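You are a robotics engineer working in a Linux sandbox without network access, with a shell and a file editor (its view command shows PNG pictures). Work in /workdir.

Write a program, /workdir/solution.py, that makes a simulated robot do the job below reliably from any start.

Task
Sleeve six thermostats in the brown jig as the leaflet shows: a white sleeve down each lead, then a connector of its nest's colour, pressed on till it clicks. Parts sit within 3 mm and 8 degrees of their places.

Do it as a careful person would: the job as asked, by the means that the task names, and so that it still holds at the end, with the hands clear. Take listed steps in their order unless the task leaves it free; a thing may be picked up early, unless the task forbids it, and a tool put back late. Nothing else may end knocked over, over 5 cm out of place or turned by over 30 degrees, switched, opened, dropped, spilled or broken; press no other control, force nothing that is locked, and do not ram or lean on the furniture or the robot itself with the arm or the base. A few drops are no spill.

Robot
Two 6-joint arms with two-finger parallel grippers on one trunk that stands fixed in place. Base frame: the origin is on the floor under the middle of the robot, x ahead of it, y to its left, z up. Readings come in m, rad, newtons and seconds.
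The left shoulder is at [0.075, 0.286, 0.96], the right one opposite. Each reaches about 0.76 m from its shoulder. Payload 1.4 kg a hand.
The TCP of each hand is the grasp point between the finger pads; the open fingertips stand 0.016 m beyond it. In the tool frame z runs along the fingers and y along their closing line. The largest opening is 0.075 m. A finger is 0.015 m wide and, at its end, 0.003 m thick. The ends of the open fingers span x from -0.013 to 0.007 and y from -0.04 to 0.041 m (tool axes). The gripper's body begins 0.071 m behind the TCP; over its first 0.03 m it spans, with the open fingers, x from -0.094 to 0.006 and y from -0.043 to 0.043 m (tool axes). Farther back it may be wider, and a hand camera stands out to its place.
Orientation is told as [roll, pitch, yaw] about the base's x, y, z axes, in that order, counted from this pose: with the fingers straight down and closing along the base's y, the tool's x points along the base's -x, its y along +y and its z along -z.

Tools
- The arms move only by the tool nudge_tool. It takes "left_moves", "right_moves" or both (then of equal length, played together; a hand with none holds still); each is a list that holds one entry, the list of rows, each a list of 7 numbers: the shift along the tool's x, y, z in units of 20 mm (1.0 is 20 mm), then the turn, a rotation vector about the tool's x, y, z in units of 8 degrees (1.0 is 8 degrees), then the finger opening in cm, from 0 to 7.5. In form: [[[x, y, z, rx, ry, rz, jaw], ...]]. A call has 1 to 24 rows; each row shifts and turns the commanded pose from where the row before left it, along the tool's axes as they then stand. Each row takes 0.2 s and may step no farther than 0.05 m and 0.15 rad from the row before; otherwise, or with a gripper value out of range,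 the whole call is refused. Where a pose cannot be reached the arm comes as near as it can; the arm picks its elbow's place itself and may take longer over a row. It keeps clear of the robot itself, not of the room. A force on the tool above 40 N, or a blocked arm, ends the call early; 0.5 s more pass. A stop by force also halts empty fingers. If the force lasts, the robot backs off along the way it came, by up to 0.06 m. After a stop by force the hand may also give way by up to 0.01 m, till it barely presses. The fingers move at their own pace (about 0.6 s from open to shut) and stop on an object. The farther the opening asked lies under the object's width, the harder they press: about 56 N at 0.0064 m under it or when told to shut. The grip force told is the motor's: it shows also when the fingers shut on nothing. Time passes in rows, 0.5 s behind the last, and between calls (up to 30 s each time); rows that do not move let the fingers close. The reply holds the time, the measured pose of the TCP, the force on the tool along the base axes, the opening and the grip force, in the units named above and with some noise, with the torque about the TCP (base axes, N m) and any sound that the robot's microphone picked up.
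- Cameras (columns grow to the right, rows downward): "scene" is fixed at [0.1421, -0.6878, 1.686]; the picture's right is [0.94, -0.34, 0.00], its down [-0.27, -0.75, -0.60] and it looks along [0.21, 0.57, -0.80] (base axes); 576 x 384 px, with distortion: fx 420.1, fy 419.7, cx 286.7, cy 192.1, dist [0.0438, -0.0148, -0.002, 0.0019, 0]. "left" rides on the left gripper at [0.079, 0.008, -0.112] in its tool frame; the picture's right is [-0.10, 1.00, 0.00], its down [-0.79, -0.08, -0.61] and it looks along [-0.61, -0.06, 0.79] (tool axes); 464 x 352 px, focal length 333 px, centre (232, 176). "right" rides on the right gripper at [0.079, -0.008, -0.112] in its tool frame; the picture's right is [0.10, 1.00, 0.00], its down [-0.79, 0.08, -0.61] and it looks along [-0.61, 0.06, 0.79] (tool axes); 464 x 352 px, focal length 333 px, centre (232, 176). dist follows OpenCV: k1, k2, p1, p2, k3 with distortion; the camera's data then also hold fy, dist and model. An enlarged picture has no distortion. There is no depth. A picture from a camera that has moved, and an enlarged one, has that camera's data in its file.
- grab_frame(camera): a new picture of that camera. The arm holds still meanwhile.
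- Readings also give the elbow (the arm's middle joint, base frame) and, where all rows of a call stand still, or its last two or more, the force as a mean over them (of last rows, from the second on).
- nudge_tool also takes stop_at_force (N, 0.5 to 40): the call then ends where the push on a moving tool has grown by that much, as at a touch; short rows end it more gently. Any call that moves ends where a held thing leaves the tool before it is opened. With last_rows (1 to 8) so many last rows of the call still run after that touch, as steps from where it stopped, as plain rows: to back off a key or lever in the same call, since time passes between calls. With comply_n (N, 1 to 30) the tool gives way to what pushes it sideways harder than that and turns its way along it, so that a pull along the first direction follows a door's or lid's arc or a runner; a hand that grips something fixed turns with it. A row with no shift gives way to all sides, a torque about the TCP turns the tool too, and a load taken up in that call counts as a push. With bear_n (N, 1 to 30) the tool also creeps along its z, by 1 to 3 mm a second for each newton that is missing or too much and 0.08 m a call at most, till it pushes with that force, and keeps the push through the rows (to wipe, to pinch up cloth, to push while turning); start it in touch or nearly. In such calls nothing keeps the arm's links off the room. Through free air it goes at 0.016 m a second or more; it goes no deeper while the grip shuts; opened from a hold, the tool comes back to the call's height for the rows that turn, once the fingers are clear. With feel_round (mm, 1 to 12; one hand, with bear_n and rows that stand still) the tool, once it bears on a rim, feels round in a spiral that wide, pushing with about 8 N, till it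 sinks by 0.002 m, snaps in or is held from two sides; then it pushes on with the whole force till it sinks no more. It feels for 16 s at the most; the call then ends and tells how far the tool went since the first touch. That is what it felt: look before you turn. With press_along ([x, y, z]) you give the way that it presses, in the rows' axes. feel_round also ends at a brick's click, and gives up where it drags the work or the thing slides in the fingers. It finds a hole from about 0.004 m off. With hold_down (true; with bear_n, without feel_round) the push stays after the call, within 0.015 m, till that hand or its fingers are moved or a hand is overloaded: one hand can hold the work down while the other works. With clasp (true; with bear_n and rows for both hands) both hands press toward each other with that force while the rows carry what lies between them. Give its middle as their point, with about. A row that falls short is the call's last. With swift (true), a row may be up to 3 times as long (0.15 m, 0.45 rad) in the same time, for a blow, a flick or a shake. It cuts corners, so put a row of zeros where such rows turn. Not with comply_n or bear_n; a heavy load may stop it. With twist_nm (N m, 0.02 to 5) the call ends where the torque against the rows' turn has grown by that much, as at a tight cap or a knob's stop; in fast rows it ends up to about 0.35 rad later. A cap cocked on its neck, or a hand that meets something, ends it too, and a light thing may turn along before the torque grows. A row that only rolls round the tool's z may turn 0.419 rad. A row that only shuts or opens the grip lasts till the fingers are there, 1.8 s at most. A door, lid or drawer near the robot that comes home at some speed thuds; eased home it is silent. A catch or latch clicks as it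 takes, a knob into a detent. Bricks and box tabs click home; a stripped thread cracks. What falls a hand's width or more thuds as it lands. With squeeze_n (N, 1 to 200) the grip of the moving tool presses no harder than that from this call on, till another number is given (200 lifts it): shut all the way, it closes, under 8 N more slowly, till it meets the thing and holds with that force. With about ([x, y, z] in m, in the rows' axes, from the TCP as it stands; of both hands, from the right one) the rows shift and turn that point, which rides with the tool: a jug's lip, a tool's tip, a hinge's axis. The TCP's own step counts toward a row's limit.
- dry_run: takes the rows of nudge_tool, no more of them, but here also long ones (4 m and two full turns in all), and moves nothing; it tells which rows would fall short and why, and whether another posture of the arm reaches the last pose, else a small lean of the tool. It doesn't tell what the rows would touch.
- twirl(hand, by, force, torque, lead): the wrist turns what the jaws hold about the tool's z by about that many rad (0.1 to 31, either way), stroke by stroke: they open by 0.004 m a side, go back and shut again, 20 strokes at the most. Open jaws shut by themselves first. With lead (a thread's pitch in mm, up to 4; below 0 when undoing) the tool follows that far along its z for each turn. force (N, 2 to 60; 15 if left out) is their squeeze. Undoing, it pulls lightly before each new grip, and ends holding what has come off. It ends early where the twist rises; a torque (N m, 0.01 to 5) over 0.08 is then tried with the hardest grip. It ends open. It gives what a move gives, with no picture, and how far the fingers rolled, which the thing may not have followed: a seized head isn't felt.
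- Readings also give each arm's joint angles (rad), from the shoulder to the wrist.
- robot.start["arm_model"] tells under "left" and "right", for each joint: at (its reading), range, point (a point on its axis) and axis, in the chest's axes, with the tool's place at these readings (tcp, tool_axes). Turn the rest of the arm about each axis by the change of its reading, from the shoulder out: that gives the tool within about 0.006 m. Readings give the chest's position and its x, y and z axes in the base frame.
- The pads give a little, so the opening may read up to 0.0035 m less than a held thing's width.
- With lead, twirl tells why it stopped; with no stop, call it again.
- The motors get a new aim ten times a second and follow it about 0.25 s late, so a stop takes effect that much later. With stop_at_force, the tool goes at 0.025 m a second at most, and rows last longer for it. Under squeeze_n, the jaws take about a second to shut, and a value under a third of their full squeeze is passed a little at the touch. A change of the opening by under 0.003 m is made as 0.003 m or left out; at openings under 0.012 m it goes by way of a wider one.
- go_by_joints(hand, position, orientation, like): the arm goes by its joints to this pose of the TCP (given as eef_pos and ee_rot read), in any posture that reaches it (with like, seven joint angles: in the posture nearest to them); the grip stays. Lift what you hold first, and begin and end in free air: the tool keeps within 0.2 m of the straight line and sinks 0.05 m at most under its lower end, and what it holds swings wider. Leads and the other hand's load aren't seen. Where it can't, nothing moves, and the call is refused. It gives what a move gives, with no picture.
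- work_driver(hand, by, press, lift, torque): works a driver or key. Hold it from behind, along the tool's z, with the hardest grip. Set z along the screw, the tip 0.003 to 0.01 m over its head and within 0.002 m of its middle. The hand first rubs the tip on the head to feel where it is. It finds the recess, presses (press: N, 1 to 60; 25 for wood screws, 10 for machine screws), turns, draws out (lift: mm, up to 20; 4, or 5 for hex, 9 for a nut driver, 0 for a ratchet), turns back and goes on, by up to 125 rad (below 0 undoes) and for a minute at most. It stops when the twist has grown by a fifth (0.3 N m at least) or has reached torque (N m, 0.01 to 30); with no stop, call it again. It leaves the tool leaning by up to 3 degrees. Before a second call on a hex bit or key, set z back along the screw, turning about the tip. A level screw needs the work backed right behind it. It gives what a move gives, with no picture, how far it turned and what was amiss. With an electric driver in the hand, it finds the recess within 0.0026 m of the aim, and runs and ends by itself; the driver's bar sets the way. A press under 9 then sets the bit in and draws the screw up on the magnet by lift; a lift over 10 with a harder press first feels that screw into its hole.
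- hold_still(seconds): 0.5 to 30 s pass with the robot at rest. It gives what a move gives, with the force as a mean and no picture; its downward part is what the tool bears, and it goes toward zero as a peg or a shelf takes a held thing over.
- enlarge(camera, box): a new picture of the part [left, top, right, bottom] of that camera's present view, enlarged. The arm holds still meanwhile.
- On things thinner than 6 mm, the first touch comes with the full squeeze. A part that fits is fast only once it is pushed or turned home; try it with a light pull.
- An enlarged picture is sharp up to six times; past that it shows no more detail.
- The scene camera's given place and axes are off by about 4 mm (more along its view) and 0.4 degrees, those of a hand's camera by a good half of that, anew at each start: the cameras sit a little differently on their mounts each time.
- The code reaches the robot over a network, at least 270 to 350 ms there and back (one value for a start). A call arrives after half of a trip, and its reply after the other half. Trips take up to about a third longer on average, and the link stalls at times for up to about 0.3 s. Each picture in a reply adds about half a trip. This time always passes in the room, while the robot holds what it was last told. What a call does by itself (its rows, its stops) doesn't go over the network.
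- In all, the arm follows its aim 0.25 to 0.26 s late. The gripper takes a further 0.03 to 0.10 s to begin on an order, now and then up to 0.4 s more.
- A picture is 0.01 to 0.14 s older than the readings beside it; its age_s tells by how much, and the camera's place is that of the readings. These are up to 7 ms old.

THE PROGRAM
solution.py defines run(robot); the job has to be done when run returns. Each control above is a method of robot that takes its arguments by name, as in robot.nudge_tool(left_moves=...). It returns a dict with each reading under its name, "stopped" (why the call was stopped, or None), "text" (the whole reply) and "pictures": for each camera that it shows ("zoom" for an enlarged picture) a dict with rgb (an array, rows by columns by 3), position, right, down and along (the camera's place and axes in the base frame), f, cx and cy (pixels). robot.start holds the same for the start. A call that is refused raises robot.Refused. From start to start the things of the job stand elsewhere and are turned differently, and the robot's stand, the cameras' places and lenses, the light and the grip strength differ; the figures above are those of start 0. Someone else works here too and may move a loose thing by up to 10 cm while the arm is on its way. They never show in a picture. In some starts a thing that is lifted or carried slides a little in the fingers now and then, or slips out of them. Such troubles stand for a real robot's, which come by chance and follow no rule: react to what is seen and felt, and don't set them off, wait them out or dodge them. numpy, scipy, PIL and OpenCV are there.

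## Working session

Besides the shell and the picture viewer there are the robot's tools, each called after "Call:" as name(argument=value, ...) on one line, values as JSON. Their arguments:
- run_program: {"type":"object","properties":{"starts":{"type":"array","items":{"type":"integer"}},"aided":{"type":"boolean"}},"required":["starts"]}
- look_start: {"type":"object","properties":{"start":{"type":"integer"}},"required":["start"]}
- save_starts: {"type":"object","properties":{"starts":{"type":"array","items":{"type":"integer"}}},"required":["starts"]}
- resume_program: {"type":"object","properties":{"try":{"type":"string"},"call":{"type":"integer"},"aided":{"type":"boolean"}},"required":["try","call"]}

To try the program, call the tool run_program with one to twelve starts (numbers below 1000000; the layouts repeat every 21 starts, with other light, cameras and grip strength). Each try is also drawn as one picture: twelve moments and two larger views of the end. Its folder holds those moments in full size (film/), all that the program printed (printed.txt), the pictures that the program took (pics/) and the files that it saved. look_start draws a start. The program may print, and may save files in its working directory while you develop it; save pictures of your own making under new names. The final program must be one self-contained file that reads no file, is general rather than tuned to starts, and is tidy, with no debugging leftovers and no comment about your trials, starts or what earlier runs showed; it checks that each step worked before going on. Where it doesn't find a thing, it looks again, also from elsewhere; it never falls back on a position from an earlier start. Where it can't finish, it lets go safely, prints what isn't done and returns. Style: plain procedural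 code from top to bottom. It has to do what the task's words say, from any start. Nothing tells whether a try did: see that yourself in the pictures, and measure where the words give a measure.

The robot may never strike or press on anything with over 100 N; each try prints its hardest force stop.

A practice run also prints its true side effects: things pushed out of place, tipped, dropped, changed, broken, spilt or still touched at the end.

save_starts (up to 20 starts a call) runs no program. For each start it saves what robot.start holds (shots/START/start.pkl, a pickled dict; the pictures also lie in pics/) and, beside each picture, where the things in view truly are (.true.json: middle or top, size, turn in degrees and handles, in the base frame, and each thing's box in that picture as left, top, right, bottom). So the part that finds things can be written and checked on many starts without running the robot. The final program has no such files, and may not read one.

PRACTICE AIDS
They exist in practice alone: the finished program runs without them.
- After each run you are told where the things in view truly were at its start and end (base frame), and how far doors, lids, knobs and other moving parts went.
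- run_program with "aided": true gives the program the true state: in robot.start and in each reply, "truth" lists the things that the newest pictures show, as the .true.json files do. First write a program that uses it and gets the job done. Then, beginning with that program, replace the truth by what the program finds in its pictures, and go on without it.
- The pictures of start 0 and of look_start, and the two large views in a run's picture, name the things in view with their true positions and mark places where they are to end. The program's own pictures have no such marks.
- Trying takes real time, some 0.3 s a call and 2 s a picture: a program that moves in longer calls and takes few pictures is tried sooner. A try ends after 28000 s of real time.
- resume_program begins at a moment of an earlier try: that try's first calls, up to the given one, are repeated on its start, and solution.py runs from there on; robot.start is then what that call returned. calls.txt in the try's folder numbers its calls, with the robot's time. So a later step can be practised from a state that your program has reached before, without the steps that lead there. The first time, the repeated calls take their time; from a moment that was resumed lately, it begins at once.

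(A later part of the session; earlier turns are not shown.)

```bash
cd /workdir && cat src/00_head.py src/10_geom.py src/20_kin.py src/25_room.py
```

```text
"""Sleeve six thermostats in the brown jig.

The thermostats go into the nests, then a sleeve down each lead, then a connector of the
nest's colour onto each lead. Lengths are in metres. Places are told in a frame that is
tied to the jig as the scene camera sees it; the arms' readings are corrected to that frame.
"""
import pickle, time, traceback #dbg
import cv2
import numpy as np
from scipy import ndimage
from scipy.spatial.transform import Rotation

MM = 0.001
DEG = np.pi / 180
UP = np.array([0.0, 0.0, 1.0])
TOOL_DOWN = np.diag([-1.0, 1.0, -1.0])
SIDES = ("right", "left")
COLOURS = ("red", "yellow", "blue")

TABLE = 0.74
JIG_TOP = TABLE + 14 * MM
NEST_FLOOR = TABLE + 9 * MM
HOLDER_TOP = TABLE + 20 * MM
HOLE_DEPTH = 16 * MM
NEST_Y = (2.5 - np.arange(6)) * 48 * MM
HOLDER_SLEEVES = np.array([(x, y, 0) for x in (22, 66) for y in (42, 0, -42)]) * MM
HOLDER_HOLES = np.array([(x, y, 0) for x in (-24, -66) for y in (42, 0, -42)]) * MM

# What is known of the room and of the two arms; filled in by run.
world = {}
arms = {}


class Trouble(Exception):
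    """A step did not work out and may be tried anew."""
def log(*a): #dbg
    print("%6.1f" % world.get("clock", 0), *[np.round(x, 2) if isinstance(x, (float, np.ndarray)) else x for x in a], flush=True) #dbg


# ---------------------------------------------------------------- geometry

def norm(v):
    return np.linalg.norm(v, axis=-1)


def unit(v):
    return v / np.maximum(norm(v), 1e-12)[..., None]


def dot(a, b):
    return np.sum(a * b, axis=-1)


def flat(v):
    return v * np.array([1.0, 1.0, 0.0])


def turn(vector):
    return Rotation.from_rotvec(vector).as_matrix()


def turn_of(matrix):
    return Rotation.from_matrix(matrix).as_rotvec()


def yawed(angle):
    return turn(np.multiply.outer(angle, UP))


def heading(v):
    return np.arctan2(v[..., 1], v[..., 0])


def wrap(angle):
    return (angle + np.pi) % (2 * np.pi) - np.pi


def tool_axes(yaw, pitch):
    """Tool axes with the fingers leaning by pitch from straight down toward the heading yaw."""
    return yawed(yaw) @ turn(np.multiply.outer(pitch, [0.0, -1.0, 0.0])) @ TOOL_DOWN


def placed(frame, points):
    """Points of a frame (origin, axes) in the coordinates that the frame is told in."""
    return frame[0] + np.asarray(points) @ frame[1].T


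def local(frame, points):
    return (np.asarray(points) - frame[0]) @ frame[1]


def jacobian(function, x, step=1e-5):
    value = function(x)
    return value, np.stack([(function(x + e) - value) / step for e in np.eye(len(x)) * step], -1)


# ---------------------------------------------------------------- kinematics

def new_arm(side, start):
    model = start["arm_model"][side]
    moving = [0, 1, 3, 4, 5, 6]
    chest = np.array(start["chest position"])
    points = np.array(model["point"])[moving] + chest
    axes = unit(np.array(model["axis"])[moving])
    tcp = np.array(model["tcp"]) + chest
    frame = Rotation.from_matrix(np.array(model["tool_axes"]).T).as_matrix()
    wrist = points[4] + axes[4] * dot(points[5] - points[4], axes[4])
    arm = dict(side=side, base=flat(points[0]) + UP * points[1][2], wrist=frame.T @ (wrist - tcp),
               links=(norm(flat(points[1] - points[0])), norm(points[2] - points[1]),
                      norm(points[3] - points[2]), norm(wrist - points[3])),
               jaw=0.075, load=None, errors=np.zeros(len(ERROR_SPREAD)), sightings=[], slack=0.0, parked=False, parking=False,
               shift=np.zeros(3), white=np.ones(3))
    across = np.cross(UP, unit(flat(wrist - arm["base"])))
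    senses = np.sign(dot(axes, np.array([UP, across, across, across, np.cross(wrist - points[3], across), frame[:, 2]])))
    limits = (np.array(model["range"])[moving] - np.array(model["at"])[moving][:, None]) * senses[:, None]
    arm["limits"] = np.sort(limits + posture(arm, tcp, frame)[0][:, None], axis=1)
    camera = start["pictures"][side]
    lens = frame.T @ np.stack([camera["right"], camera["down"], camera["along"]], 1)
    arm["mount"] = (local((tcp, frame), camera["position"]), Rotation.from_matrix(lens).as_matrix())
    return arm


def posture(arm, p, axes):
    """Joint angles for tool poses, how far each is beyond the arm's length, and where the joints lie."""
    reach, upper, fore, link = arm["links"]
    wrist = p + axes @ arm["wrist"]
    out = unit(flat(wrist - arm["base"]))
    across = np.cross(UP, out)
    z = axes[..., 2]
    ahead = unit(z - dot(z, across)[..., None] * across)
    knuckle = wrist - link * ahead
    shoulder = arm["base"] + reach * out
    u, v = dot(knuckle - shoulder, out), (knuckle - shoulder)[..., 2]
    bend = np.arccos(np.clip((u * u + v * v - upper ** 2 - fore ** 2) / (2 * upper * fore), -1, 1))
    lift = np.arctan2(u, v) - np.arctan2(fore * np.sin(bend), upper + fore * np.cos(bend))
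    pitch = np.arctan2(dot(ahead, out), ahead[..., 2]) % (2 * np.pi) - lift - bend
    pivot = np.cross(ahead, across)
    roll = np.arctan2(dot(np.cross(axes[..., 0], pivot), z), -dot(pivot, axes[..., 0]))
    angles = np.stack([heading(out), lift, bend, pitch, np.arcsin(np.clip(dot(z, across), -1, 1)), roll], -1)
    elbow = shoulder + upper * (np.sin(lift)[..., None] * out + np.cos(lift)[..., None] * UP)
    joints = dict(shoulder=shoulder, elbow=elbow, knuckle=knuckle, wrist=wrist, across=across, pivot=pivot)
    return angles, np.hypot(u, v) - upper - fore, joints


def pose_at(arm, angles):
    reach, upper, fore, link = arm["links"]
    swing, lift, bend, pitch, side, roll = angles
    out = np.array([np.cos(swing), np.sin(swing), 0.0])
    across = np.cross(UP, out)
    along = [np.sin(a) * out + np.cos(a) * UP for a in np.cumsum([lift, bend, pitch])]
    z = np.cos(side) * along[2] + np.sin(side) * across
    x = turn(z * roll) @ np.cross(across, along[2])
    axes = np.stack([x, np.cross(z, x), z], 1)
    wrist = arm["base"] + reach * out + upper * along[0] + fore * along[1] + link * along[2]
    return wrist - axes @ arm["wrist"], axes


def joint_room(arm, p, axes):
    """Angle that is left to the nearest joint stop; below zero out of reach."""
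    angles, beyond, _ = posture(arm, p, axes)
    room = np.minimum(angles - arm["limits"][:, 0], arm["limits"][:, 1] - angles).min(-1)
    return np.minimum(room, -beyond * 12)


# ---------------------------------------------------------------- keeping clear

def finger_balls(opening):
    """Balls (x, y, z, radius) that fill the two fingers, in the tool's frame."""
    balls = []
    for z, thick in ((14.5, 3), (11, 3.6), (6, 4.4), (0, 5.3), (-8, 6.5), (-16, 9), (-26, 13), (-38, 18)):
        back = -21 + z + 0.7 * thick
        for x in np.linspace(7 - thick / 2, back, int((7 - back) / max(thick, 4.5)) + 2):
            balls += [(x, s * (opening / MM + thick) / 2, z, thick / 2) for s in (-1, 1)]
    return np.array(balls) * MM


def hand_balls(arm, opening):
    wide = opening / MM / 2 + 12
    balls = [(x, s * wide, -60, 13) for x in (-5, -26, -47, -68, -89) for s in (-1, 1)]
    balls += [(x, y, -85, 17) for x in (-9, -33, -57, -81) for y in (-30, 0, 30)]
    balls += [(-44, 0, z, 33) for z in (-115, -145, -175)]
    beside = arm["mount"][0][1] / MM
    balls += [(x, beside, -124, 8) for x in (0, 14, 28, 42, 56)] + [(85, beside, -121, 20)]
    return np.array(balls) * MM


def arm_balls(arm, p, axes, opening):
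    """Middles and radii of the balls that fill the hand and the links, for several poses."""
    hand = hand_balls(arm, opening)
    joints = posture(arm, p, axes)[2]
    links = [joints["wrist"] + 0.05 * joints["pivot"], joints["wrist"]]
    links += [joints["knuckle"] + t * (joints["elbow"] - joints["knuckle"]) for t in (0, 0.25, 0.5, 0.75, 1)]
    links += [(joints["elbow"] + joints["shoulder"]) / 2]
    middles = np.concatenate([p[:, None] + hand[:, :3] @ axes.transpose(0, 2, 1), np.stack(links, 1)], 1)
    return middles, np.r_[hand[:, 3], np.array([50, 38, 48, 42, 42, 42, 55, 45]) * MM]


def box_gap(points, frame, low, high):
    inside = local(frame, points)
    out = np.maximum(np.array(low) - inside, inside - np.array(high))
    return norm(np.maximum(out, 0)) + np.minimum(out.max(-1), 0)


def rod_gap(points, a, b, radius):
    t = np.clip((points - a) @ (b - a) / max(dot(b - a, b - a), 1e-12), 0, 1)
    return norm(points - a - t[..., None] * (b - a)) - radius


def room_gap(points, spare=()):
    """Distance from points to the bench and to what stands on it, but for the parts to be spared."""
    gap = points[..., 2] - TABLE
    for box in world["boxes"]:
        gap = np.minimum(gap, box_gap(points, *box))
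    low = points[..., 2] < TABLE + 0.2
    some, least = points[low], gap[low]
    for part in world["parts"]:
        if not part.get("held") and not any(part is other for other in spare):
            for rod in rods_of(part):
                least = np.minimum(least, rod_gap(some, *rod))
    gap[low] = least
    return gap


def clearance(arm, p, axes, opening, spare=(), alone=False):
    """Free room round the fingers with their load, and round the rest of the arm, for several poses."""
    p, axes = np.reshape(p, (-1, 3)), np.reshape(axes, (-1, 3, 3))
    fingers = finger_balls(opening)
    if arm["load"] is not None:
        fingers = np.vstack([fingers, arm["load"]])
    tips = p[:, None] + fingers[:, :3] @ axes.transpose(0, 2, 1)
    middles, radii = arm_balls(arm, p, axes, opening)
    near = (room_gap(tips, spare) - fingers[:, 3]).min(1)
    far = (room_gap(middles, spare) - radii).min(1)
    own = rod_gap(middles[:, :-3], arm["base"] - 0.07 * UP, arm["base"], 0.05) - radii[:-3]
    shoulder, elbow = (posture(arm, p, axes)[2][name][:, None] for name in ("shoulder", "elbow"))
    for t in (0.3, 0.55, 0.8):
        hand = norm(middles[:, :-8] - shoulder - t * (elbow - shoulder)) - radii[:-8] - 0.04
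        far = np.minimum(far, hand.min(1))
    far = np.minimum(far, own.min(1))
    if not alone:
        far = np.minimum(far, arms_gap(arm, p, axes, opening, other_arm(arm), tool_pose(other_arm(arm))) - 0.01)
    return near, far


def arms_gap(arm, p, axes, opening, other, other_pose):
    def balls(which, at, turned, jaw):
        middles, radii = arm_balls(which, at, turned, jaw)
        fingers = np.array([(x, s * (jaw / MM / 2 + 4), z, r) for x, z, r in ((0, 4, 14), (-14, -22, 24), (-44, -40, 20))
                            for s in (-1, 1)]) * MM
        tips = at[:, None] + fingers[:, :3] @ turned.transpose(0, 2, 1)
        return np.concatenate([middles, tips], 1), np.r_[radii, fingers[:, 3]]

    mine, my_radii = balls(arm, np.reshape(p, (-1, 3)), np.reshape(axes, (-1, 3, 3)), opening)
    theirs, their_radii = balls(other, other_pose[0][None], other_pose[1][None], other["jaw"])
    return (norm(mine[:, :, None] - theirs[0]) - my_radii[:, None] - their_radii).min((1, 2))


def lowest_point(arm, p, axes):
    p, axes = np.reshape(p, (-1, 3)), np.reshape(axes, (-1, 3, 3))
    balls = np.vstack([finger_balls(arm["jaw"]), hand_balls(arm, arm["jaw"])] + [arm["load"]] * (arm["load"] is not None))
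    return (p[:, None, 2] + axes[:, 2] @ balls[:, :3].T - balls[:, 3]).min(1)


def other_arm(arm):
    return arms["left" if arm["side"] == "right" else "right"]
```

```bash
cd /workdir && cat src/30_move.py src/40_see.py
```

```text
# ---------------------------------------------------------------- moving

# Spread of what makes the true hand differ from its reading: joint offsets, sag of the
# joints under the arm's weight, and the shift and tilt of the arm's foot.
ERROR_SPREAD = np.r_[np.full(6, 1.5 * DEG), np.full(4, 2.0 * DEG), np.full(3, 8 * MM), np.full(2, 0.3 * DEG)]
SWING_PLAY = 0.15 * DEG
CRUISE = TABLE + 0.135


def error_basis(arm, p, axes):
    """Shift and turn of the hand (6 rows) for each kind of error (columns)."""
    joints = posture(arm, p, axes)[2]
    across = joints["across"]
    hinges = [(UP, arm["base"]), (across, joints["shoulder"]), (across, joints["elbow"]), (across, joints["knuckle"]),
              (joints["pivot"], joints["wrist"]), (axes[:, 2], joints["wrist"])]
    columns = [np.r_[np.cross(axis, p - at), axis] for axis, at in hinges]
    weight = joints["wrist"] + 0.05 * axes[:, 2]
    columns += [columns[i] * dot(np.cross(weight - hinges[i][1], -UP), hinges[i][0]) / lever
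                for i, lever in ((1, 0.5), (2, 0.4), (3, 0.2), (4, 0.2))]
    columns += [np.r_[e, 0, 0, 0] for e in np.eye(3)]
    columns += [np.r_[np.cross(e, p - arm["base"]), e] for e in np.eye(3)[:2]]
    return np.array(columns).T


def pose_error(arm, p, axes):
    basis = error_basis(arm, p, axes)
    return basis @ arm["errors"] + basis[:, 0] * arm["slack"]


def follow_swing(arm, p, axes):
    """The arm trails its first motor by the play of the gear."""
    swing = heading(p + axes @ arm["wrist"] - arm["base"])
    arm["slack"] = np.clip(arm["slack"] - wrap(swing - arm.get("swing", swing)), -SWING_PLAY, SWING_PLAY)
    arm["swing"] = swing


def learn_errors(arm, reading, tool, information):
    """Fit the arm's errors to all the times that its camera saw where the hand truly was; the newest counts most."""
    basis = error_basis(arm, *reading)
    error = np.r_[tool[0] - reading[0], turn_of(tool[1] @ reading[1].T)] - basis[:, 0] * arm["slack"]
    to_camera = np.eye(6)
    to_camera[:3, 3:] = np.cross(np.eye(3), tool[1] @ arm["mount"][0]).T
    doubt = np.linalg.inv(to_camera.T @ information @ to_camera + np.diag(np.repeat([400.0, 4.0], 3)))
    arm["sightings"] = arm["sightings"][-40:] + [(basis, error, doubt)]
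    total, pull = np.diag(1 / ERROR_SPREAD ** 2), np.zeros(len(ERROR_SPREAD))
    for age, (basis, error, doubt) in enumerate(reversed(arm["sightings"])):
        weight = np.linalg.inv(doubt + np.diag(np.repeat([0.5 * MM, 0.15 * DEG], 3) ** 2) * (1 + age))
        total, pull = total + basis.T @ weight @ basis, pull + basis.T @ weight @ error
    arm["errors"] = np.linalg.solve(total, pull)


def true_pose(arm, reading):
    error = pose_error(arm, *reading)
    return reading[0] + error[:3], turn(error[3:]) @ reading[1]


def reading_for(arm, p, axes):
    error = pose_error(arm, p, axes)
    error = pose_error(arm, p - error[:3], turn(-error[3:]) @ axes)
    return p - error[:3], turn(-error[3:]) @ axes


def tool_pose(arm):
    return true_pose(arm, arm["reading"])


def take_readings(reply):
    world["clock"] = reply["clock"]
    for side, arm in arms.items():
        arm["reading"] = (np.array(reply[side + "_eef_pos"]),
                          Rotation.from_euler("xyz", reply[side + "_ee_rot"]).as_matrix() @ TOOL_DOWN)
        follow_swing(arm, *arm["reading"])
        arm["opening"] = reply[side + "_opening"]
        arm["force"] = np.array(reply[side + "_contact_force"])


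def play(arm, poses, rest=0, **options):
    """Send the commanded pose through these poses, told as readings. Returns the last reply."""
    rows = []
    for p, axes in poses:
        at, frame = arm["aim"]
        rows.append([*local(arm["aim"], p) / 0.02, *turn_of(frame.T @ axes) / (8 * DEG), arm["jaw"] * 100])
        arm["aim"] = (p, axes)
    for p, axes in poses[:-2]:
        follow_swing(arm, p, axes)
    rows += [[0, 0, 0, 0, 0, 0, arm["jaw"] * 100]] * rest
    for first in range(0, len(rows), 24):
        moves = {arm["side"] + "_moves": [np.array(rows[first:first + 24], float).tolist()]}
        reply = world["robot"].nudge_tool(**moves, **options)
        take_readings(reply)
        if reply["stopped"]:
            log("STOPPED", arm["side"], reply["stopped"], arm["force"]) #dbg
            arm["aim"] = arm["reading"]
            break
    if arm["load"] is not None and arm["jaw"] == 0 and arm["opening"] < 0.5 * arm["width"]:
        raise Trouble("a part slipped out of the %s hand" % arm["side"])
    return reply


def straight(start, goal, pace=0.03, swing=0.12):
    spin = turn_of(goal[1] @ start[1].T)
    count = int(max(norm(goal[0] - start[0]) / pace, norm(spin) / swing)) + 1
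    return [(start[0] + t * (goal[0] - start[0]), turn(t * spin) @ start[1]) for t in np.arange(1, count + 1) / count]


def by_joints(arm, start, goal):
    first, last = posture(arm, *start)[0], posture(arm, *goal)[0]
    count = 2
    while True:
        poses = [pose_at(arm, first + t * (last - first)) for t in np.linspace(0, 1, count + 1)]
        excess = max(max(norm(b[0] - a[0]) / 0.04, norm(turn_of(b[1] @ a[1].T)) / 0.14) for a, b in zip(poses, poses[1:]))
        if excess <= 1:
            return poses[1:]
        count = int(count * excess) + 1


def stacked(poses):
    return np.array([pose[0] for pose in poses]), np.array([pose[1] for pose in poses])


def raised(arm, pose, height):
    """A pose above this one with all of the hand above the height, drawn in and leant as the joints need."""
    p, axes = pose
    out = unit(flat(p - arm["base"]))
    choices = [(pull, lean) for pull in np.arange(0, 0.21, 0.02) for lean in np.arange(-30, 41, 10) * DEG]
    choices.sort(key=lambda c: c[0] + 0.1 * abs(c[1]))
    turned = turn(np.array([lean * np.cross(out, UP) for _, lean in choices])) @ axes
    points = np.array([p - pull * out for pull, _ in choices])
    points[:, 2] += np.maximum(height - lowest_point(arm, points, turned), 0)
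    good = np.flatnonzero(joint_room(arm, points, turned) > min(0.06, joint_room(arm, p, axes) - 0.001))
    return (points[good[0]], turned[good[0]]) if len(good) else None


def way_is_free(arm, start, poses, spare):
    """The way must keep its distance; it may be as close to things as its two ends are."""
    p, axes = stacked([start] + poses)
    p, axes = np.vstack([p, (p[1:] + p[:-1]) / 2]), np.vstack([axes, axes[1:]])
    ends = [0, len(poses)]
    room = joint_room(arm, p, axes)
    if room.min() < min(0.02, room[ends].min() - 0.001):
        return False
    near, far = clearance(arm, p, axes, arm["jaw"], spare)
    return near.min() > min(0.006, near[ends].min() - 0.001) and far.min() > min(0.01, far[ends].min() - 0.001)


def find_way(arm, start, goal, spare):
    """The legs of a free way, each a list of poses; None if there is no such way."""
    if norm(goal[0] - start[0]) < 0.07 and norm(turn_of(goal[1] @ start[1].T)) < 0.5:
        if way_is_free(arm, start, straight(start, goal, 0.01), spare):
            return [straight(start, goal)]
    swings = [posture(arm, *pose)[0][0] for pose in (start, goal)]
    tucked = [[], [pose_at(arm, [np.mean(swings), 0.1, 1.5, 1.0, 0, 0])],
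              [pose_at(arm, [swing, -0.4, 1.8, 1.0, 0, 0]) for swing in swings]]
    for between in tucked:
        for height in (CRUISE, CRUISE + 0.04, CRUISE + 0.1):
            above = [raised(arm, pose, height) for pose in (start, goal)]
            if above[0] is None or above[1] is None:
                continue
            stops = [above[0]] + between + [above[1]]
            middle = sum((by_joints(arm, a, b) for a, b in zip(stops, stops[1:])), [])
            legs = [straight(start, above[0], 0.02) + [above[0]] + middle, straight(above[1], goal, 0.02)]
            if lowest_point(arm, *stacked(middle)).min() > CRUISE - 0.012 and way_is_free(arm, start, sum(legs, []), spare):
                return legs if norm(above[1][0] - goal[0]) > 5 * MM else legs[:1]
    return None


def follow(arm, poses, within):
    """Go through poses and come to rest near the last one."""
    for _ in range(4):
        arm["aim"] = arm["reading"]
        readings = [arm["aim"]]
        for pose in poses:
            readings += straight(readings[-1], reading_for(arm, *pose), 0.048, 0.148)
        if play(arm, readings[1:-1] + straight(readings[-2], readings[-1], 0.008, 0.05), 1)["stopped"]:
            raise Trouble("the %s arm was stopped on its way" % arm["side"])
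        here, poses = tool_pose(arm), poses[-1:]
        if norm(poses[0][0] - here[0]) < within and norm(turn_of(poses[0][1] @ here[1].T)) < 2 * DEG:
            return
    log("off goal", arm["side"], (poses[0][0] - here[0]) / MM, turn_of(poses[0][1] @ here[1].T) / DEG) #dbg
    if norm(poses[0][0] - here[0]) > 2 * within:
        raise Trouble("the %s arm did not get to its goal" % arm["side"])


def travel(arm, p, axes, spare=()):
    """Take the hand to a pose through free air, over the top of the things on the bench."""
    other = other_arm(arm)
    may_yield = not other["parked"] and not arm["parking"] and other["load"] is None
    blocked = arms_gap(arm, p, axes, arm["jaw"], other, tool_pose(other))[0] < (0.04 if may_yield else 0.015)
    legs = None if blocked else find_way(arm, tool_pose(arm), (p, axes), spare)
    if legs is None and may_yield:
        park(other)
        legs = find_way(arm, tool_pose(arm), (p, axes), spare)
    if legs is None:
        raise Trouble("no free way for the %s arm" % arm["side"])
    arm["parked"] = False
    for leg in legs:
        follow(arm, leg, 4 * MM if len(legs) > 1 else 10 * MM)


def park(arm, swing=0.9):
    """Fold the arm up to its own side, out of the way of the other one and of the scene camera."""
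    if arm["parked"] == swing:
        return
    arm["parking"] = True
    try:
        travel(arm, *pose_at(arm, [np.sign(arm["base"][1]) * swing, -0.5, 1.9, 1.2, 0, 0]))
    finally:
        arm["parking"] = False
    arm["parked"] = swing


def step(arm, shift=np.zeros(3), spin=np.zeros(3), about=None, pace=0.01, rest=0, **options):
    """Shift the commanded pose, and turn it about a point."""
    p, axes = arm["aim"]
    lever = np.zeros(3) if about is None else tool_pose(arm)[0] - about
    goal = (p + shift + turn(spin) @ lever - lever, turn(spin) @ axes)
    return play(arm, straight(arm["aim"], goal, pace), rest, **options)


def set_jaw(arm, opening, **options):
    arm["jaw"] = opening
    return play(arm, [], 1, **options)


# ---------------------------------------------------------------- pictures

def project(view, points):
    inside = local(view["pose"], points)
    return view["centre"] + view["f"] * inside[..., :2] / np.maximum(inside[..., 2:], 1e-3)


def rays(view, pixels):
    slope = (np.asarray(pixels, float) - view["centre"]) / view["f"]
    return unit(np.concatenate([slope, np.ones_like(slope[..., :1])], -1) @ view["pose"][1].T)


def on_level(view, pixels, height):
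    ray = rays(view, pixels)
    return view["pose"][0] + ray * (height - view["pose"][0][2]) / np.minimum(ray[..., 2:], -1e-6)


def pixels_per_metre(view, point):
    return view["f"] / local(view["pose"], point)[..., 2]


def in_picture(view, pixels, margin=2):
    size = np.array(view["rgb"].shape[1::-1])
    return np.all((pixels >= margin) & (pixels <= size - 1 - margin), -1)


def sample(image, pixels, outside=0.0):
    shape = pixels.shape[:-1]
    count = int(np.prod(shape))
    padded = np.zeros((-(-count // 1000) * 1000, 2), np.float32)
    padded[:count] = np.clip(pixels.reshape(-1, 2), -9, 9999)
    values = cv2.remap(image, padded.reshape(-1, 1000, 2), None, cv2.INTER_LINEAR, borderValue=(outside,) * 3)
    return values.reshape((-1,) + image.shape[2:])[:count].reshape(shape + image.shape[2:])


def ramp(x, low, high):
    return np.clip((x - low) / (high - low), 0, 1)


def new_view(picture, white, pose=None):
    """A picture with its camera, and how much each pixel has of the colours that matter."""
    rgb = picture["rgb"].astype(np.float32) * white.astype(np.float32)
    logs = np.log(cv2.GaussianBlur(rgb, (0, 0), 0.6) + 8)
    warm, cold = logs[..., 0] - logs[..., 1], logs[..., 2] - logs[..., 1]
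    lens = np.stack([picture["right"], picture["down"], picture["along"]], 1)
    view = dict(rgb=rgb, grey=rgb.mean(2), warm=warm, cold=cold, f=picture["f"], arm=None,
                centre=np.array([picture["cx"], picture["cy"]]) - 0.5,
                pose=pose or (np.array(picture["position"]), Rotation.from_matrix(lens).as_matrix()),
                red=ramp(warm + cold, 0.35, 0.7), blue=ramp(cold - warm, 0.35, 0.7),
                yellow=ramp(-cold - 1.5 * warm, 0.1, 0.35), free=np.ones(rgb.shape[:2], np.float32))
    view["brown"] = ramp(warm, 0.14, 0.3) * (1 - view["red"]) * (1 - view["yellow"])
    return view


def camera_pose(arm, tool):
    return placed(tool, arm["mount"][0] + arm["shift"]), tool[1] @ arm["mount"][1]


def tool_of(arm, camera, shift):
    axes = camera[1] @ arm["mount"][1].T
    return camera[0] - axes @ (arm["mount"][0] + shift), axes


def finger_outlines(opening):
    corners = [(7, 16, 3), (-6, 16, 3), (7, -12, 7), (-34, -12, 7), (7, -55, 25), (-95, -50, 25)]
    for sign in (-1, 1):
        for rows in (corners[:4], corners[2:]):
            yield np.array([(x, sign * (opening / MM / 2 + y), z) for x, z, thick in rows for y in (0, thick)]) * MM
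    yield np.array([(x, y, z) for x in (7, -95) for y in (-65, 65) for z in (-60, -80)]) * MM


def hand_view(arm, picture):
    view = new_view(picture, arm["white"])
    view["reading"] = tool_of(arm, view["pose"], np.zeros(3))
    tool = true_pose(arm, view["reading"])
    view["pose"], view["arm"] = camera_pose(arm, tool), arm
    for outline in finger_outlines(arm["opening"]):
        hull = cv2.convexHull(np.clip(project(view, placed(tool, outline)), -9999, 9999).astype(np.int32))
        cv2.fillConvexPoly(view["free"], hull, 0.0)
    view["free"] = cv2.erode(view["free"], np.ones((2 * int(view["f"] / 200) + 1,) * 2, np.uint8))
    return view


def camera_of(arm):
    """A hand's camera as it stands now, or the scene camera if arm is None."""
    whole = world["robot"].start["pictures"][arm["side"] if arm else "scene"]
    pose = camera_pose(arm, tool_pose(arm)) if arm else world["scene"]
    return dict(pose=pose, f=whole["f"], centre=np.array([whole["cx"], whole["cy"]]), rgb=whole["rgb"])


def look(arm, point=None, zoom=1.0):
    """A picture from a hand's camera, or from the scene camera if arm is None, enlarged about a point."""
    name = arm["side"] if arm else "scene"
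    size = np.array(camera_of(arm)["rgb"].shape[1::-1])
    middle = size / 2 if point is None else project(camera_of(arm), point)
    span = np.round(size / zoom)
    corner = np.clip(np.round(middle - span / 2), 0, size - span)
    if arm and zoom == 1:
        picture = world["robot"].grab_frame(camera=name)["pictures"][name]
    else:
        picture = world["robot"].enlarge(camera=name, box=[int(x) for x in (*corner, *(corner + span))])["pictures"]["zoom"]
    view = hand_view(arm, picture) if arm else new_view(picture, world["white"], world["scene"])
    keep(view, picture) #dbg
    return view


def look_closely(arm, point, width):
    """A picture that is enlarged so as to show about this width round a point."""
    camera = camera_of(arm)
    return look(arm, point, np.clip(camera["rgb"].shape[1] / (pixels_per_metre(camera, point) * width), 1, 6))
def keep(view, picture): #dbg
    world["shots"] = view["n"] = world.get("shots", 0) + 1 #dbg
    arm = view["arm"] #dbg
    pickle.dump(dict(picture=picture, pose=view["pose"], reading=view.get("reading"), clock=world.get("clock"), arm=arm and {k: v for k, v in arm.items() if k != "sightings"}, world={k: v for k, v in world.items() if k != "robot"}), open("v%03d.pkl" % view["n"], "wb")) #dbg


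def white_balance(rgb):
    """Gains that make the bench grey; it fills most of a picture of the work."""
    pixels = rgb.reshape(-1, 3).astype(float) + 8
    cast = np.median(np.log(pixels / pixels[:, 1:2]), axis=0)
    return np.exp(-cast)


def fit_edges(view, outline, x, spread, reaches, image=None):
    """Fit the numbers x so that the outline comes to lie on edges of the picture.

    outline(x) gives pixels (n, 2, 2): points and their neighbours along the edge. spread is how far x
    may be off, reaches how far (pixels) an edge is sought in each round. Returns x, its information
    matrix, and for each point how far it lies from its edge (inf with no edge, nan if out of sight).
    """
    image = cv2.GaussianBlur(view["rgb"] if image is None else image, (0, 0), 0.7)
    image = image.reshape(image.shape[:2] + (-1,))
    first, prior = np.array(x, float), np.diag(1 / np.square(spread))
    x = first.copy()
    for reach in reaches:
        pixels = outline(x)
        along = unit(pixels[:, 1] - pixels[:, 0])
        normal = np.stack([-along[:, 1], along[:, 0]], 1)
        offsets = np.arange(-reach - 1, reach + 1.01, 0.25)
        line = pixels[:, :1] + normal[:, None] * offsets[:, None]
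        profile = np.mean([sample(image, line + t * along[:, None]) for t in (-1, 0, 1)], 0).reshape(len(line), len(offsets), -1)
        slope = norm(profile[:, 8:] - profile[:, :-8]) * (1 - 0.3 * (offsets[4:-4] / reach) ** 2)
        best = slope.argmax(1)
        found, strength = offsets[4:-4][best], slope.max(1)
        seen = (sample(view["free"], pixels[:, 0] + normal * found[:, None]) > 0.99) & in_picture(view, pixels[:, 0], 4)
        usable = seen * ramp(strength, 5, 20) * (best > 0) * (best < slope.shape[1] - 1)
        slopes = jacobian(lambda y: dot(outline(y)[:, 0], normal), x)[1]
        change = np.zeros(len(x))
        for width in np.geomspace(reach, max(reach / 4, 0.5), 6):
            weights = usable / (1 + ((found - slopes @ change) / width) ** 2) ** 2 / (1 + width) ** 2
            information = (slopes.T * weights) @ slopes
            change = np.linalg.solve(information + prior, slopes.T @ (weights * found) + prior @ (first - x))
        x = x + change
    miss = np.where(usable > 0.2, abs(found - slopes @ change), np.inf)
    return x, information, np.where(seen, miss, np.nan)


def edge_line(a, b, count):
    points = np.array(a) + np.linspace(0.1, 0.9, count)[:, None] * (np.array(b) - np.array(a))
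    return np.stack([points, points + 0.1 * MM * unit(np.array(b) - np.array(a))], 1)


def edge_box(x, y, z, counts):
    """Edges of a level rectangle; counts are the points on a side along x and on one along y."""
    lines = [edge_line((x[0], at, z), (x[1], at, z), counts[0]) for at in y]
    return np.vstack(lines + [edge_line((at, y[0], z), (at, y[1], z), counts[1]) for at in x])


def edge_ring(middle, radius, count):
    angles = np.arange(count)[:, None] * 2 * np.pi / count + np.array([0, 0.02])
    return np.array(middle) + radius * np.stack([np.cos(angles), np.sin(angles), 0 * angles], -1)
```

```bash
cd /workdir && cat src/50_bench.py src/60_parts.py
```

```text
# ---------------------------------------------------------------- the jig, the holder and the leaflet

# The jig's frame lies in its top, amid the nests; y runs along the row, the coloured dots lie at -x.
DOTS = np.array([(-21 * MM, y, 0) for y in NEST_Y])
JIG_EDGES = np.vstack([edge_box((-32 * MM, 24 * MM), (-156 * MM, 156 * MM), 0, (8, 50))]
                      + [edge_box((-9.6 * MM, 9.6 * MM), (y - 15.6 * MM, y + 15.6 * MM), 0, (5, 7)) for y in NEST_Y]
                      + [edge_ring(middle, 7 * MM, 16) for middle in DOTS])
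HOLDER_EDGES = np.vstack([edge_box((-84 * MM, 84 * MM), (-62 * MM, 62 * MM), 0, (24, 18))]
                         + [edge_ring(middle, 5.3 * MM, 12) for middle in HOLDER_HOLES])
LEAFLET_SIZE, LEAFLET_LEAN = (0.421, 0.304), 29.5 * DEG


def grid(xs, ys, z=0.0):
    return np.stack(np.broadcast_arrays(np.asarray(xs)[:, None], np.asarray(ys)[None], z), -1)


def level_frame(x, height):
    return np.array([x[0], x[1], height]), yawed(x[2])


def jig_score(view, pixels_of):
    """How well the picture shows the jig where pixels_of puts the points of the jig's frame."""
    def mean(name, points):
        return sample(view[name] * view["free"], pixels_of(points.reshape(-1, 3))).mean(-1)

    ys = np.linspace(-150, 150, 26) * MM
    score = mean("brown", grid(np.array([-8, 12, 20]) * MM, ys))
    score = score - mean("brown", grid(np.array([-44, 36]) * MM, ys))
    score = score - 0.3 * mean("brown", grid(np.array([-20, 0, 20]) * MM, np.array([-172, 172]) * MM))
    for middle, colour in zip(DOTS, world.get("colours", [None] * 6)):
        spot = middle + grid(np.array([-3, 3]) * MM, np.array([-3, 3]) * MM)
        score = score + (mean(colour, spot) if colour else sum(mean(name, spot) for name in COLOURS)) / 4
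    return score


def find_jig(view):
    """Place and heading of the jig, sought all over the bench in front of the robot, or None."""
    xs, ys = np.arange(0.1, 0.9, 0.004), np.arange(-0.8, 0.8, 0.004)
    brown = sample(view["brown"] * view["free"], project(view, grid(xs, ys, JIG_TOP)))
    square = grid(np.arange(-50, 51) * 0.004, np.arange(-50, 51) * 0.004)
    guesses = []
    for angle in np.arange(0, 180, 3) * DEG:
        across, along = np.abs(square @ yawed(angle))[..., :2].transpose(2, 0, 1)
        inside = (across < 0.028) & (along < 0.156)
        around = (across < 0.05) & (along < 0.19) & ~inside
        match = cv2.filter2D(brown, -1, (inside / inside.sum() - around / around.sum()).astype(np.float32),
                             borderType=cv2.BORDER_CONSTANT)
        i, j = np.unravel_index(match.argmax(), match.shape)
        guesses.append((match[i, j], xs[i], ys[j], angle))
    quality, x, y, angle = max(guesses)
    if quality < 0.25:
        return None
    near = np.array([(*(np.array([x, y, 0]) + yawed(a) @ [u, v, 0])[:2], a) for a in angle + np.array([-2, 0, 2, 178, 180, 182]) * DEG
                     for u in np.arange(-12, 13, 3) * MM for v in np.arange(-72, 73, 3) * MM])
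    origins = np.c_[near[:, :2], np.full(len(near), JIG_TOP)]
    score = jig_score(view, lambda points: project(view, origins[:, None] + points @ yawed(near[:, 2]).transpose(0, 2, 1)))
    return near[score.argmax()] if score.max() > 0.9 else None


def fit_level(view, edges, x, height, reaches):
    x, _, miss = fit_edges(view, lambda y: project(view, placed(level_frame(y, height), edges)), x,
                           (0.01, 0.01, 0.05), reaches)
    return x, np.mean(miss < 1.2)


def dot_colours(view):
    spots = project(view, placed(world["jig"], DOTS[:, None] + edge_ring((0, 0, 0), 5 * MM, 12)[:, 0]))
    return np.array([sample(view[name] * view["free"], spots).mean(1) for name in COLOURS]).T


def find_holder(view):
    """Place and heading of the holder, found by its six white sleeves, or None."""
    size = 2 * int(8 * MM * pixels_per_metre(view, world["jig"][0])) + 3
    pale = cv2.GaussianBlur(view["rgb"].min(2), (0, 0), 0.8)
    ridge = cv2.dilate(ramp(cv2.morphologyEx(pale, cv2.MORPH_TOPHAT, np.ones((size, size), np.uint8)), 25, 80),
                       np.ones((3, 3), np.uint8))
    xs, ys = np.arange(-0.2, 0.25, 0.002), np.arange(-0.55, 0.55, 0.002)
    feet = placed(world["jig"], grid(xs, ys, HOLDER_TOP - JIG_TOP))
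    standing = np.mean([sample(ridge, project(view, feet + h * UP)) for h in np.arange(4, 50, 5) * MM], 0)
    standing -= 0.5 * np.mean([sample(ridge, project(view, feet + h * UP)) for h in np.array([-12, -7, 57, 62]) * MM], 0)
    match = np.mean([ndimage.shift(standing, -offset[:2] / 0.002, order=1) for offset in HOLDER_SLEEVES], 0)
    if match.max() < 0.45:
        return None
    return np.r_[feet[np.unravel_index(match.argmax(), match.shape)][:2], heading(world["jig"][1][:, 0])]


def leaflet_edges(inset):
    """The rim of the leaflet, in a level frame amid its lower edge."""
    width, height = LEAFLET_SIZE[0] / 2 - inset, (inset, LEAFLET_SIZE[1] - inset)
    return edge_box(height, (-width, width), 0, (20, 20)) @ turn([0, LEAFLET_LEAN - 90 * DEG, 0]).T


def find_leaflet(view):
    """Place and heading of the leaflet that stands behind the jig, or None."""
    bench = np.median(sample(view["grey"], project(view, placed(world["jig"], edge_box((-0.06, 0.06), (-0.1, 0.2), -0.014, (9, 9))))))
    paper = cv2.GaussianBlur(ramp(view["rgb"].min(2) / bench, 1.4, 1.9), (0, 0), 1)
    x, y, angle = combinations(np.arange(0.08, 0.35, 0.01), np.arange(-0.3, 0.31, 0.015), np.arange(-24, 25, 4) * DEG)
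    origins = placed(world["jig"], np.c_[x, y, np.full(len(x), TABLE - JIG_TOP)])
    axes = world["jig"][1] @ yawed(angle)
    inner, outer = (project(view, origins[:, None] + leaflet_edges(inset)[:, 0] @ axes.transpose(0, 2, 1)) for inset in (0.01, -0.01))
    score = ((sample(paper, inner) - sample(paper, outer)) * in_picture(view, outer)).mean(1)
    best = score.argmax()
    if score[best] < 0.25:
        return None
    return fit_level(view, leaflet_edges(0), np.r_[origins[best, :2], heading(axes[best, :, 0])], TABLE, (5, 3, 2))[0]


def moved_camera(view, x):
    return dict(view, pose=(view["pose"][0] + x[:3], turn(x[3:]) @ view["pose"][1]))


def locate_camera(view, doubt=1.5 * DEG):
    """Correct a hand picture's camera pose by the jig in it. Tells whether that worked."""
    pixels = view["f"] * doubt
    reach = np.arange(-1, 1.01, min(0.25, view["f"] / 110 / pixels)) * pixels
    shifts = grid(reach, reach)[..., :2].reshape(-1, 1, 2)
    guesses = []
    for roll in np.arange(-(doubt // (2 * DEG)), doubt // (2 * DEG) + 1) * 2 * DEG:
        rolled = moved_camera(view, np.r_[0, 0, 0, roll * view["pose"][1][:, 2]])
        score = jig_score(view, lambda points: project(rolled, placed(world["jig"], points)) + shifts)
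        score -= 0.02 * norm(shifts[:, 0]) / pixels
        swing = np.cross(rays(rolled, view["centre"] + shifts[score.argmax(), 0]), rolled["pose"][1][:, 2])
        guesses.append((score.max(), roll, turn_of(turn(swing) @ turn(roll * view["pose"][1][:, 2]))))
    score, _, spin = max(guesses)
    x = np.r_[0, 0, 0, spin if score > 0.3 else np.zeros(3)]
    edges = placed(world["jig"], JIG_EDGES)
    edges = edges[in_picture(view, project(moved_camera(view, x), edges[:, 0]), -20)]
    if len(edges) < 40:
        return False
    scale = view["f"] / 333
    x, information, miss = fit_edges(view, lambda y: project(moved_camera(view, y), edges), x, np.r_[[0.01] * 3, [doubt] * 3],
                                     (8 * scale, 5 * scale, 3 * scale, 2 + scale / 2, 2))
    hits = np.sum(miss < 0.8 + 0.2 * scale)
    view["fit"] = (hits, np.sum(~np.isnan(miss)), x) #dbg
    if hits < 40 or hits < 0.5 * np.sum(~np.isnan(miss)):
        return False
    view["pose"], view["located"] = moved_camera(view, x)["pose"], True
    learn_errors(view["arm"], view["reading"], tool_of(view["arm"], view["pose"], view["arm"]["shift"]), information)
    return True


def calibrate_camera(arm):
    """Find how the camera sits on its mount, from the open fingertips against the light wall."""
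    view = look(arm, tool_pose(arm)[0], 1.7)
    tool = true_pose(arm, view["reading"])
    tips = placed(tool, [(6 * MM, s * (arm["opening"] / 2 + 1.2 * MM), 15.7 * MM) for s in (-1, 1)])
    grey = cv2.GaussianBlur(view["grey"], (0, 0), 0.7)
    seen = []
    for u, v in project(view, tips).astype(int):
        left, top = max(u - 36, 0), max(v - 40, 0)
        patch = cv2.resize(grey[top:v + 50, left:u + 36], None, fx=4, fy=4, interpolation=cv2.INTER_CUBIC)
        wall, finger = np.median(patch[:40]), np.percentile(patch, 5)
        labels = ndimage.label(patch < (wall + finger) / 2)[0]
        rows, columns = np.nonzero(labels == np.bincount(labels[-1], minlength=2)[1:].argmax() + 1)
        if wall < 1.6 * finger + 15 or len(rows) < 2000 or rows.min() < 8:
            return False
        end = rows < rows.min() + 10
        seen.append((np.array([columns[end].mean(), rows.min() - 0.5]) - 1.5) / 4 + (left, top))
    shift = np.zeros(3)
    for _ in range(3):
        miss, slopes = jacobian(lambda x: (project(view, tips - tool[1] @ x) - seen).ravel(), shift)
        shift -= np.linalg.lstsq(slopes, miss, rcond=None)[0]
    log("mount", arm["side"], shift / MM, miss) #dbg
    if norm(shift) > 9 * MM or norm(miss) > 4:
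        return False
    arm["shift"] = arm["shift"] + shift
    return True


# ---------------------------------------------------------------- the parts in pictures

def block(x, y, z):
    return np.array([(a, b, c) for a in x for b in y for c in z]) * MM


def spindle(profile, x=0, y=0):
    """Points round a turned shape, given as pairs of height and radius in mm."""
    return np.vstack([edge_ring((x, y, z), radius, 16)[:, 0] for z, radius in profile]) * MM


# A thermostat's frame lies amid its foot, x toward the grey screw. A connector's or a sleeve's lies in its lower
# end, z along it. Shapes are convex solids in drawing order: points, whether they have the part's colour, and
# for those that can hide the rest, the side from which they do.
LEAD_TOP, LEAD_RADIUS = 94 * MM, 1.2 * MM
SLEEVE_LENGTH, SLEEVE_RADIUS = 66 * MM, 2.5 * MM
CONNECTOR_LENGTH, CONNECTOR_RADIUS = 26 * MM, 4.5 * MM
SLEEVE_FOOT, CONNECTOR_DEPTH = 9 * MM, 12 * MM
SHAPES = dict(
    thermostat=[(block((-13, 13), (-6.5, 6.5), (5.5, 7)), 1, None),
                (block((-8, 4), (6.3, 7.6), (5, 8)), 1, None),
                (block((-2, 10), (-7.6, -6.3), (5, 8)), 1, None),
                (block((-14, -13), (-4.7, 4.7), (2, 7)), 1, None),
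                (spindle([(7, 2), (8.5, 2)], 6, -1), 0, None),
                (spindle([(10, 1.2), (94, 1.2)]), 0, None),
                (block((-15, 15), (8.3, 9), (0, 9)), 0, (0, 1, 0)),
                (block((-15, 15), (-9, -8.3), (0, 9)), 0, (0, -1, 0)),
                (block((14.3, 15), (-9, 9), (0, 9)), 0, (1, 0, 0))],
    connector=[(spindle([(0, 4.5), (17, 4.5), (20, 3.5)]), 1, None),
               (spindle([(20, 2), (24.5, 2), (26, 1.1)]), 0, (0, 0, 1))])
MIDDLES = dict(thermostat=7 * MM * UP, connector=10 * MM * UP, sleeve=33 * MM * UP)


def middle_of(part):
    return placed(part["frame"], MIDDLES[part["kind"]])


def moved_frame(frame, x, about):
    spin = turn(x[3:])
    return about + x[:3] + spin @ (frame[0] - about), spin @ frame[1]


def hull_distance(pixels, spots):
    """How far spots lie outside the convex hull of pixels."""
    hull = pixels[cv2.convexHull(pixels.astype(np.float32), returnPoints=False)[:, 0]]
    along = np.roll(hull, -1, 0) - hull
    real = norm(along) > 1e-3
    normals = unit(along[real]) @ np.array([[0.0, -1.0], [1.0, 0.0]])
    return (spots @ normals.T - dot(hull[real], normals)).max(-1, initial=-1e3)


def paint(patch, kind, frame):
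    image = np.zeros(patch["image"].shape)
    eye = local(frame, patch["pose"][0])
    for points, coloured, side in SHAPES[kind]:
        if side is None or dot(eye - points[0], np.array(side)) > 0:
            cover = np.clip(0.5 - hull_distance(project(patch, placed(frame, points)), patch["spots"]), 0, 1)
            image += cover * (coloured - image)
    return image


def colour_strength(view, colour):
    warm, cold = view["warm"], view["cold"]
    return {"red": warm + cold - 0.15, "blue": cold - warm, "yellow": -cold - 1.2 * warm}[colour]


def blank_out(weights, view, points):
    if local(view["pose"], points)[:, 2].min() > 0.02:
        hull = cv2.convexHull(np.clip(project(view, points), -9999, 9999).round().astype(np.int32))
        cv2.fillConvexPoly(weights, hull, 0.0)


def off_dots(view, colour):
    """Weights that leave out the fingers, and the jig's dots of this colour."""
    weights = view["free"].copy()
    for middle, name in zip(DOTS, world["colours"]):
        if name == colour:
            blank_out(weights, view, placed(world["jig"], edge_ring(middle, 8.5 * MM, 20)[:, 0]))
    return weights


def cut_patch(view, part, margin, detail=2600):
    """The part's surroundings in a picture, scaled down, as the share that each pixel has of the part's colour."""
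    corners = project(view, placed(part["frame"], SHAPES[part["kind"]][0][0]))
    scale = pixels_per_metre(view, middle_of(part))
    shrink = max(1, int(round(scale / detail)))
    low = np.clip(corners.min(0) - margin * scale, 0, None).astype(int)
    high = np.minimum(corners.max(0) + margin * scale, view["rgb"].shape[1::-1]).astype(int)
    size = (high - low) // shrink
    if size.min() < 6:
        return None

    def shrunk(image):
        image = image[low[1]:low[1] + size[1] * shrink, low[0]:low[0] + size[0] * shrink]
        return image.reshape(size[1], shrink, size[0], shrink).mean((1, 3))

    weights = shrunk(view["free"] if part.get("held") else off_dots(view, part["colour"]))
    strength = colour_strength(view, part["colour"])
    inside = shrunk(strength)[(shrunk(view[part["colour"]]) > 0.5) & (weights > 0.5)]
    if len(inside) < 8:
        return None
    level = np.median(inside)
    return dict(pose=view["pose"], f=view["f"] / shrink, centre=(view["centre"] - low + 0.5) / shrink - 0.5,
                image=shrunk(ramp(strength, 0.25 * level, 0.6 * level)), weights=weights, level=level,
                strength=shrunk(strength), scale=scale / shrink, spots=np.moveaxis(np.indices(size[::-1])[::-1], 0, -1).astype(float))


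def freedom(shifts=(), turns=()):
    return np.array([np.r_[v, 0, 0, 0] for v in shifts] + [np.r_[0, 0, 0, v] for v in turns])


ON_LEVEL = freedom(5 * MM * np.eye(3)[:2], [0.2 * UP])


def fit_part(views, part, ways, reach=3 * MM):
    """The part's frame that best explains the pictures, and how well it does (0 to 1).

    ways holds the shifts and turns by which it may be off.
    """
    patches = [cut_patch(view, part, reach + 4 * MM) for view in views]
    if any(patch is None for patch in patches):
        return part["frame"], 0.0
    x, about = np.zeros(len(ways)), middle_of(part)

    def painted(y):
        return [paint(patch, part["kind"], moved_frame(part["frame"], y @ ways, about)) for patch in patches]

    def misfit(y):
        return np.concatenate([(band * cv2.GaussianBlur((image - patch["image"]) * patch["weights"], (0, 0),
                                                        max(blur * patch["scale"], 0.6))).ravel()
                               for image, patch, band in zip(painted(y), patches, bands)])

    for blur in np.geomspace(reach / 1.5, 0.25 * MM, 6):
        bands = [ramp(cv2.GaussianBlur(image, (0, 0), max((blur + 0.5 * MM) * patch["scale"], 1)), 0, 0.05)
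                 for image, patch in zip(painted(x), patches)]
        for _ in range(2):
            miss, slopes = jacobian(misfit, x, 2e-3)
            x -= np.linalg.solve(slopes.T @ slopes + 0.5 * np.eye(len(x)), slopes.T @ miss + 0.5 * x).clip(-1, 1)
    shares = [np.sum(np.minimum(image, patch["image"]) * patch["weights"])
              / max(np.sum(np.maximum(image, patch["image"] * band) * patch["weights"]), 0.4 * image.sum(), 1)
              for image, patch, band in zip(painted(x), patches, bands)]
    return moved_frame(part["frame"], x @ ways, about), min(shares)


def across_view(view, point, direction=UP):
    """The direction square to both the line of sight and a rod."""
    return unit(np.cross(direction, point - view["pose"][0]))


def find_rod(view, a, b, radius, reach, slant):
    """How far a rod lies beside the line from a to b at both ends, and how clearly its two sides show (0 to 1)."""
    side, pitch = across_view(view, a, b - a), 0.05 * MM
    offsets = np.arange(-int((reach + radius + MM) / pitch), int((reach + radius + MM) / pitch) + 1) * pitch
    stations = np.linspace(0, 1, 60)
    pixels = project(view, a + stations[:, None, None] * (b - a) + offsets[:, None] * side)
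    blur = max(0.1 * MM, 0.7 / pixels_per_metre(view, a)) / pitch
    strip = np.log(sample(view["rgb"], pixels) + 15)
    slope = norm(ndimage.gaussian_filter(strip, (1.2, blur, 0), order=(0, 1, 0))) * blur
    visible = ndimage.minimum_filter((sample(view["free"], pixels) > 0.99) & in_picture(view, pixels), (5, int(6 * blur)))
    edge = slope / (slope + 0.03) * visible
    half = int(round(radius / pitch))
    pair = np.sqrt(np.roll(edge, half, 1) * np.roll(edge, -half, 1))
    usable = (np.roll(visible, half, 1) & np.roll(visible, -half, 1))[:, len(offsets) // 2]
    if usable.sum() < 8:
        return 0.0, 0.0, 0.0
    middle = stations[usable].mean()
    leans = np.arange(-int(slant / (2 * pitch)), int(slant / (2 * pitch)) + 1) * 2 * pitch
    places = np.flatnonzero(abs(offsets) <= reach)
    columns = places + np.round(np.multiply.outer(leans, stations[usable] - middle) / pitch).astype(int)[..., None]
    score = np.take_along_axis(pair[usable][None], columns.clip(0, len(offsets) - 1), 2).mean(1)
    weights = ramp(score, score.max() - 0.02, score.max())
    weights *= abs(places - places[score.max(0).argmax()]) < 0.5 * MM / pitch
    lean, place = weights.sum(1) @ leans / weights.sum(), weights.sum(0) @ offsets[places] / weights.sum()
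    return place - middle * lean, place + (1 - middle) * lean, score.max()


def find_end(view, frame, radius, length, reach):
    """How far the lower end of a round part lies beside and above where it is thought to be, and how clearly it shows."""
    foot, axis = frame[0], frame[1][:, 2]
    side = across_view(view, foot, axis)
    near = np.cross(axis, side) * np.sign(np.cross(axis, side) @ (view["pose"][0] - foot))
    underside = (view["pose"][0] - foot) @ axis < -0.1 * norm(view["pose"][0] - foot)
    angles = np.linspace(-1.3, 1.3, 16)[:, None, None] + np.array([0, 0.01])[:, None]
    arcs = [foot + radius * (np.sin(angles) * side + way * np.cos(angles) * near) for way in ((1, -1) if underside else (1,))]
    flanks = [edge_line(foot + way * radius * side, foot + way * radius * side + reaching * axis, 10)
              for reaching in (length, -4 * MM) for way in (-1, 1)]
    weights = np.r_[np.full(16 * len(arcs), 0.5 / 16 / len(arcs)), np.full(20, 0.5 / 20), np.full(20, -0.15 / 20)]
    pixels = project(view, np.vstack(arcs + flanks))
    along = unit(pixels[:, 1] - pixels[:, 0])
    steps = project(view, foot + MM * np.array([side, axis])) - project(view, foot)
    beside, above = (np.arange(-r, r + 1e-9, 0.15 * MM) for r in reach)
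    shifts = grid(beside, above)[..., :2] / MM @ steps
    blur = max(0.8, 0.12 * MM * pixels_per_metre(view, foot))
    image = np.log(view["rgb"] + 15)
    slopes = [ndimage.gaussian_filter(image, (blur, blur, 0), order=order) * blur for order in ((0, 1, 0), (1, 0, 0))]
    score = 0
    for pixel, way, weight in zip(pixels[:, 0], along, weights):
        slope = norm(sample(slopes[0], pixel + shifts) * way[1] - sample(slopes[1], pixel + shifts) * way[0])
        score = score + weight * slope / (slope + 0.04)
    i, j = np.unravel_index(score.argmax(), score.shape)
    peak = ramp(score, score.max() - 0.04, score.max()) * (norm(grid(beside - beside[i], above - above[j])) < 0.5 * MM)
    return peak.sum(1) @ beside / peak.sum(), peak.sum(0) @ above / peak.sum(), score.max()
```

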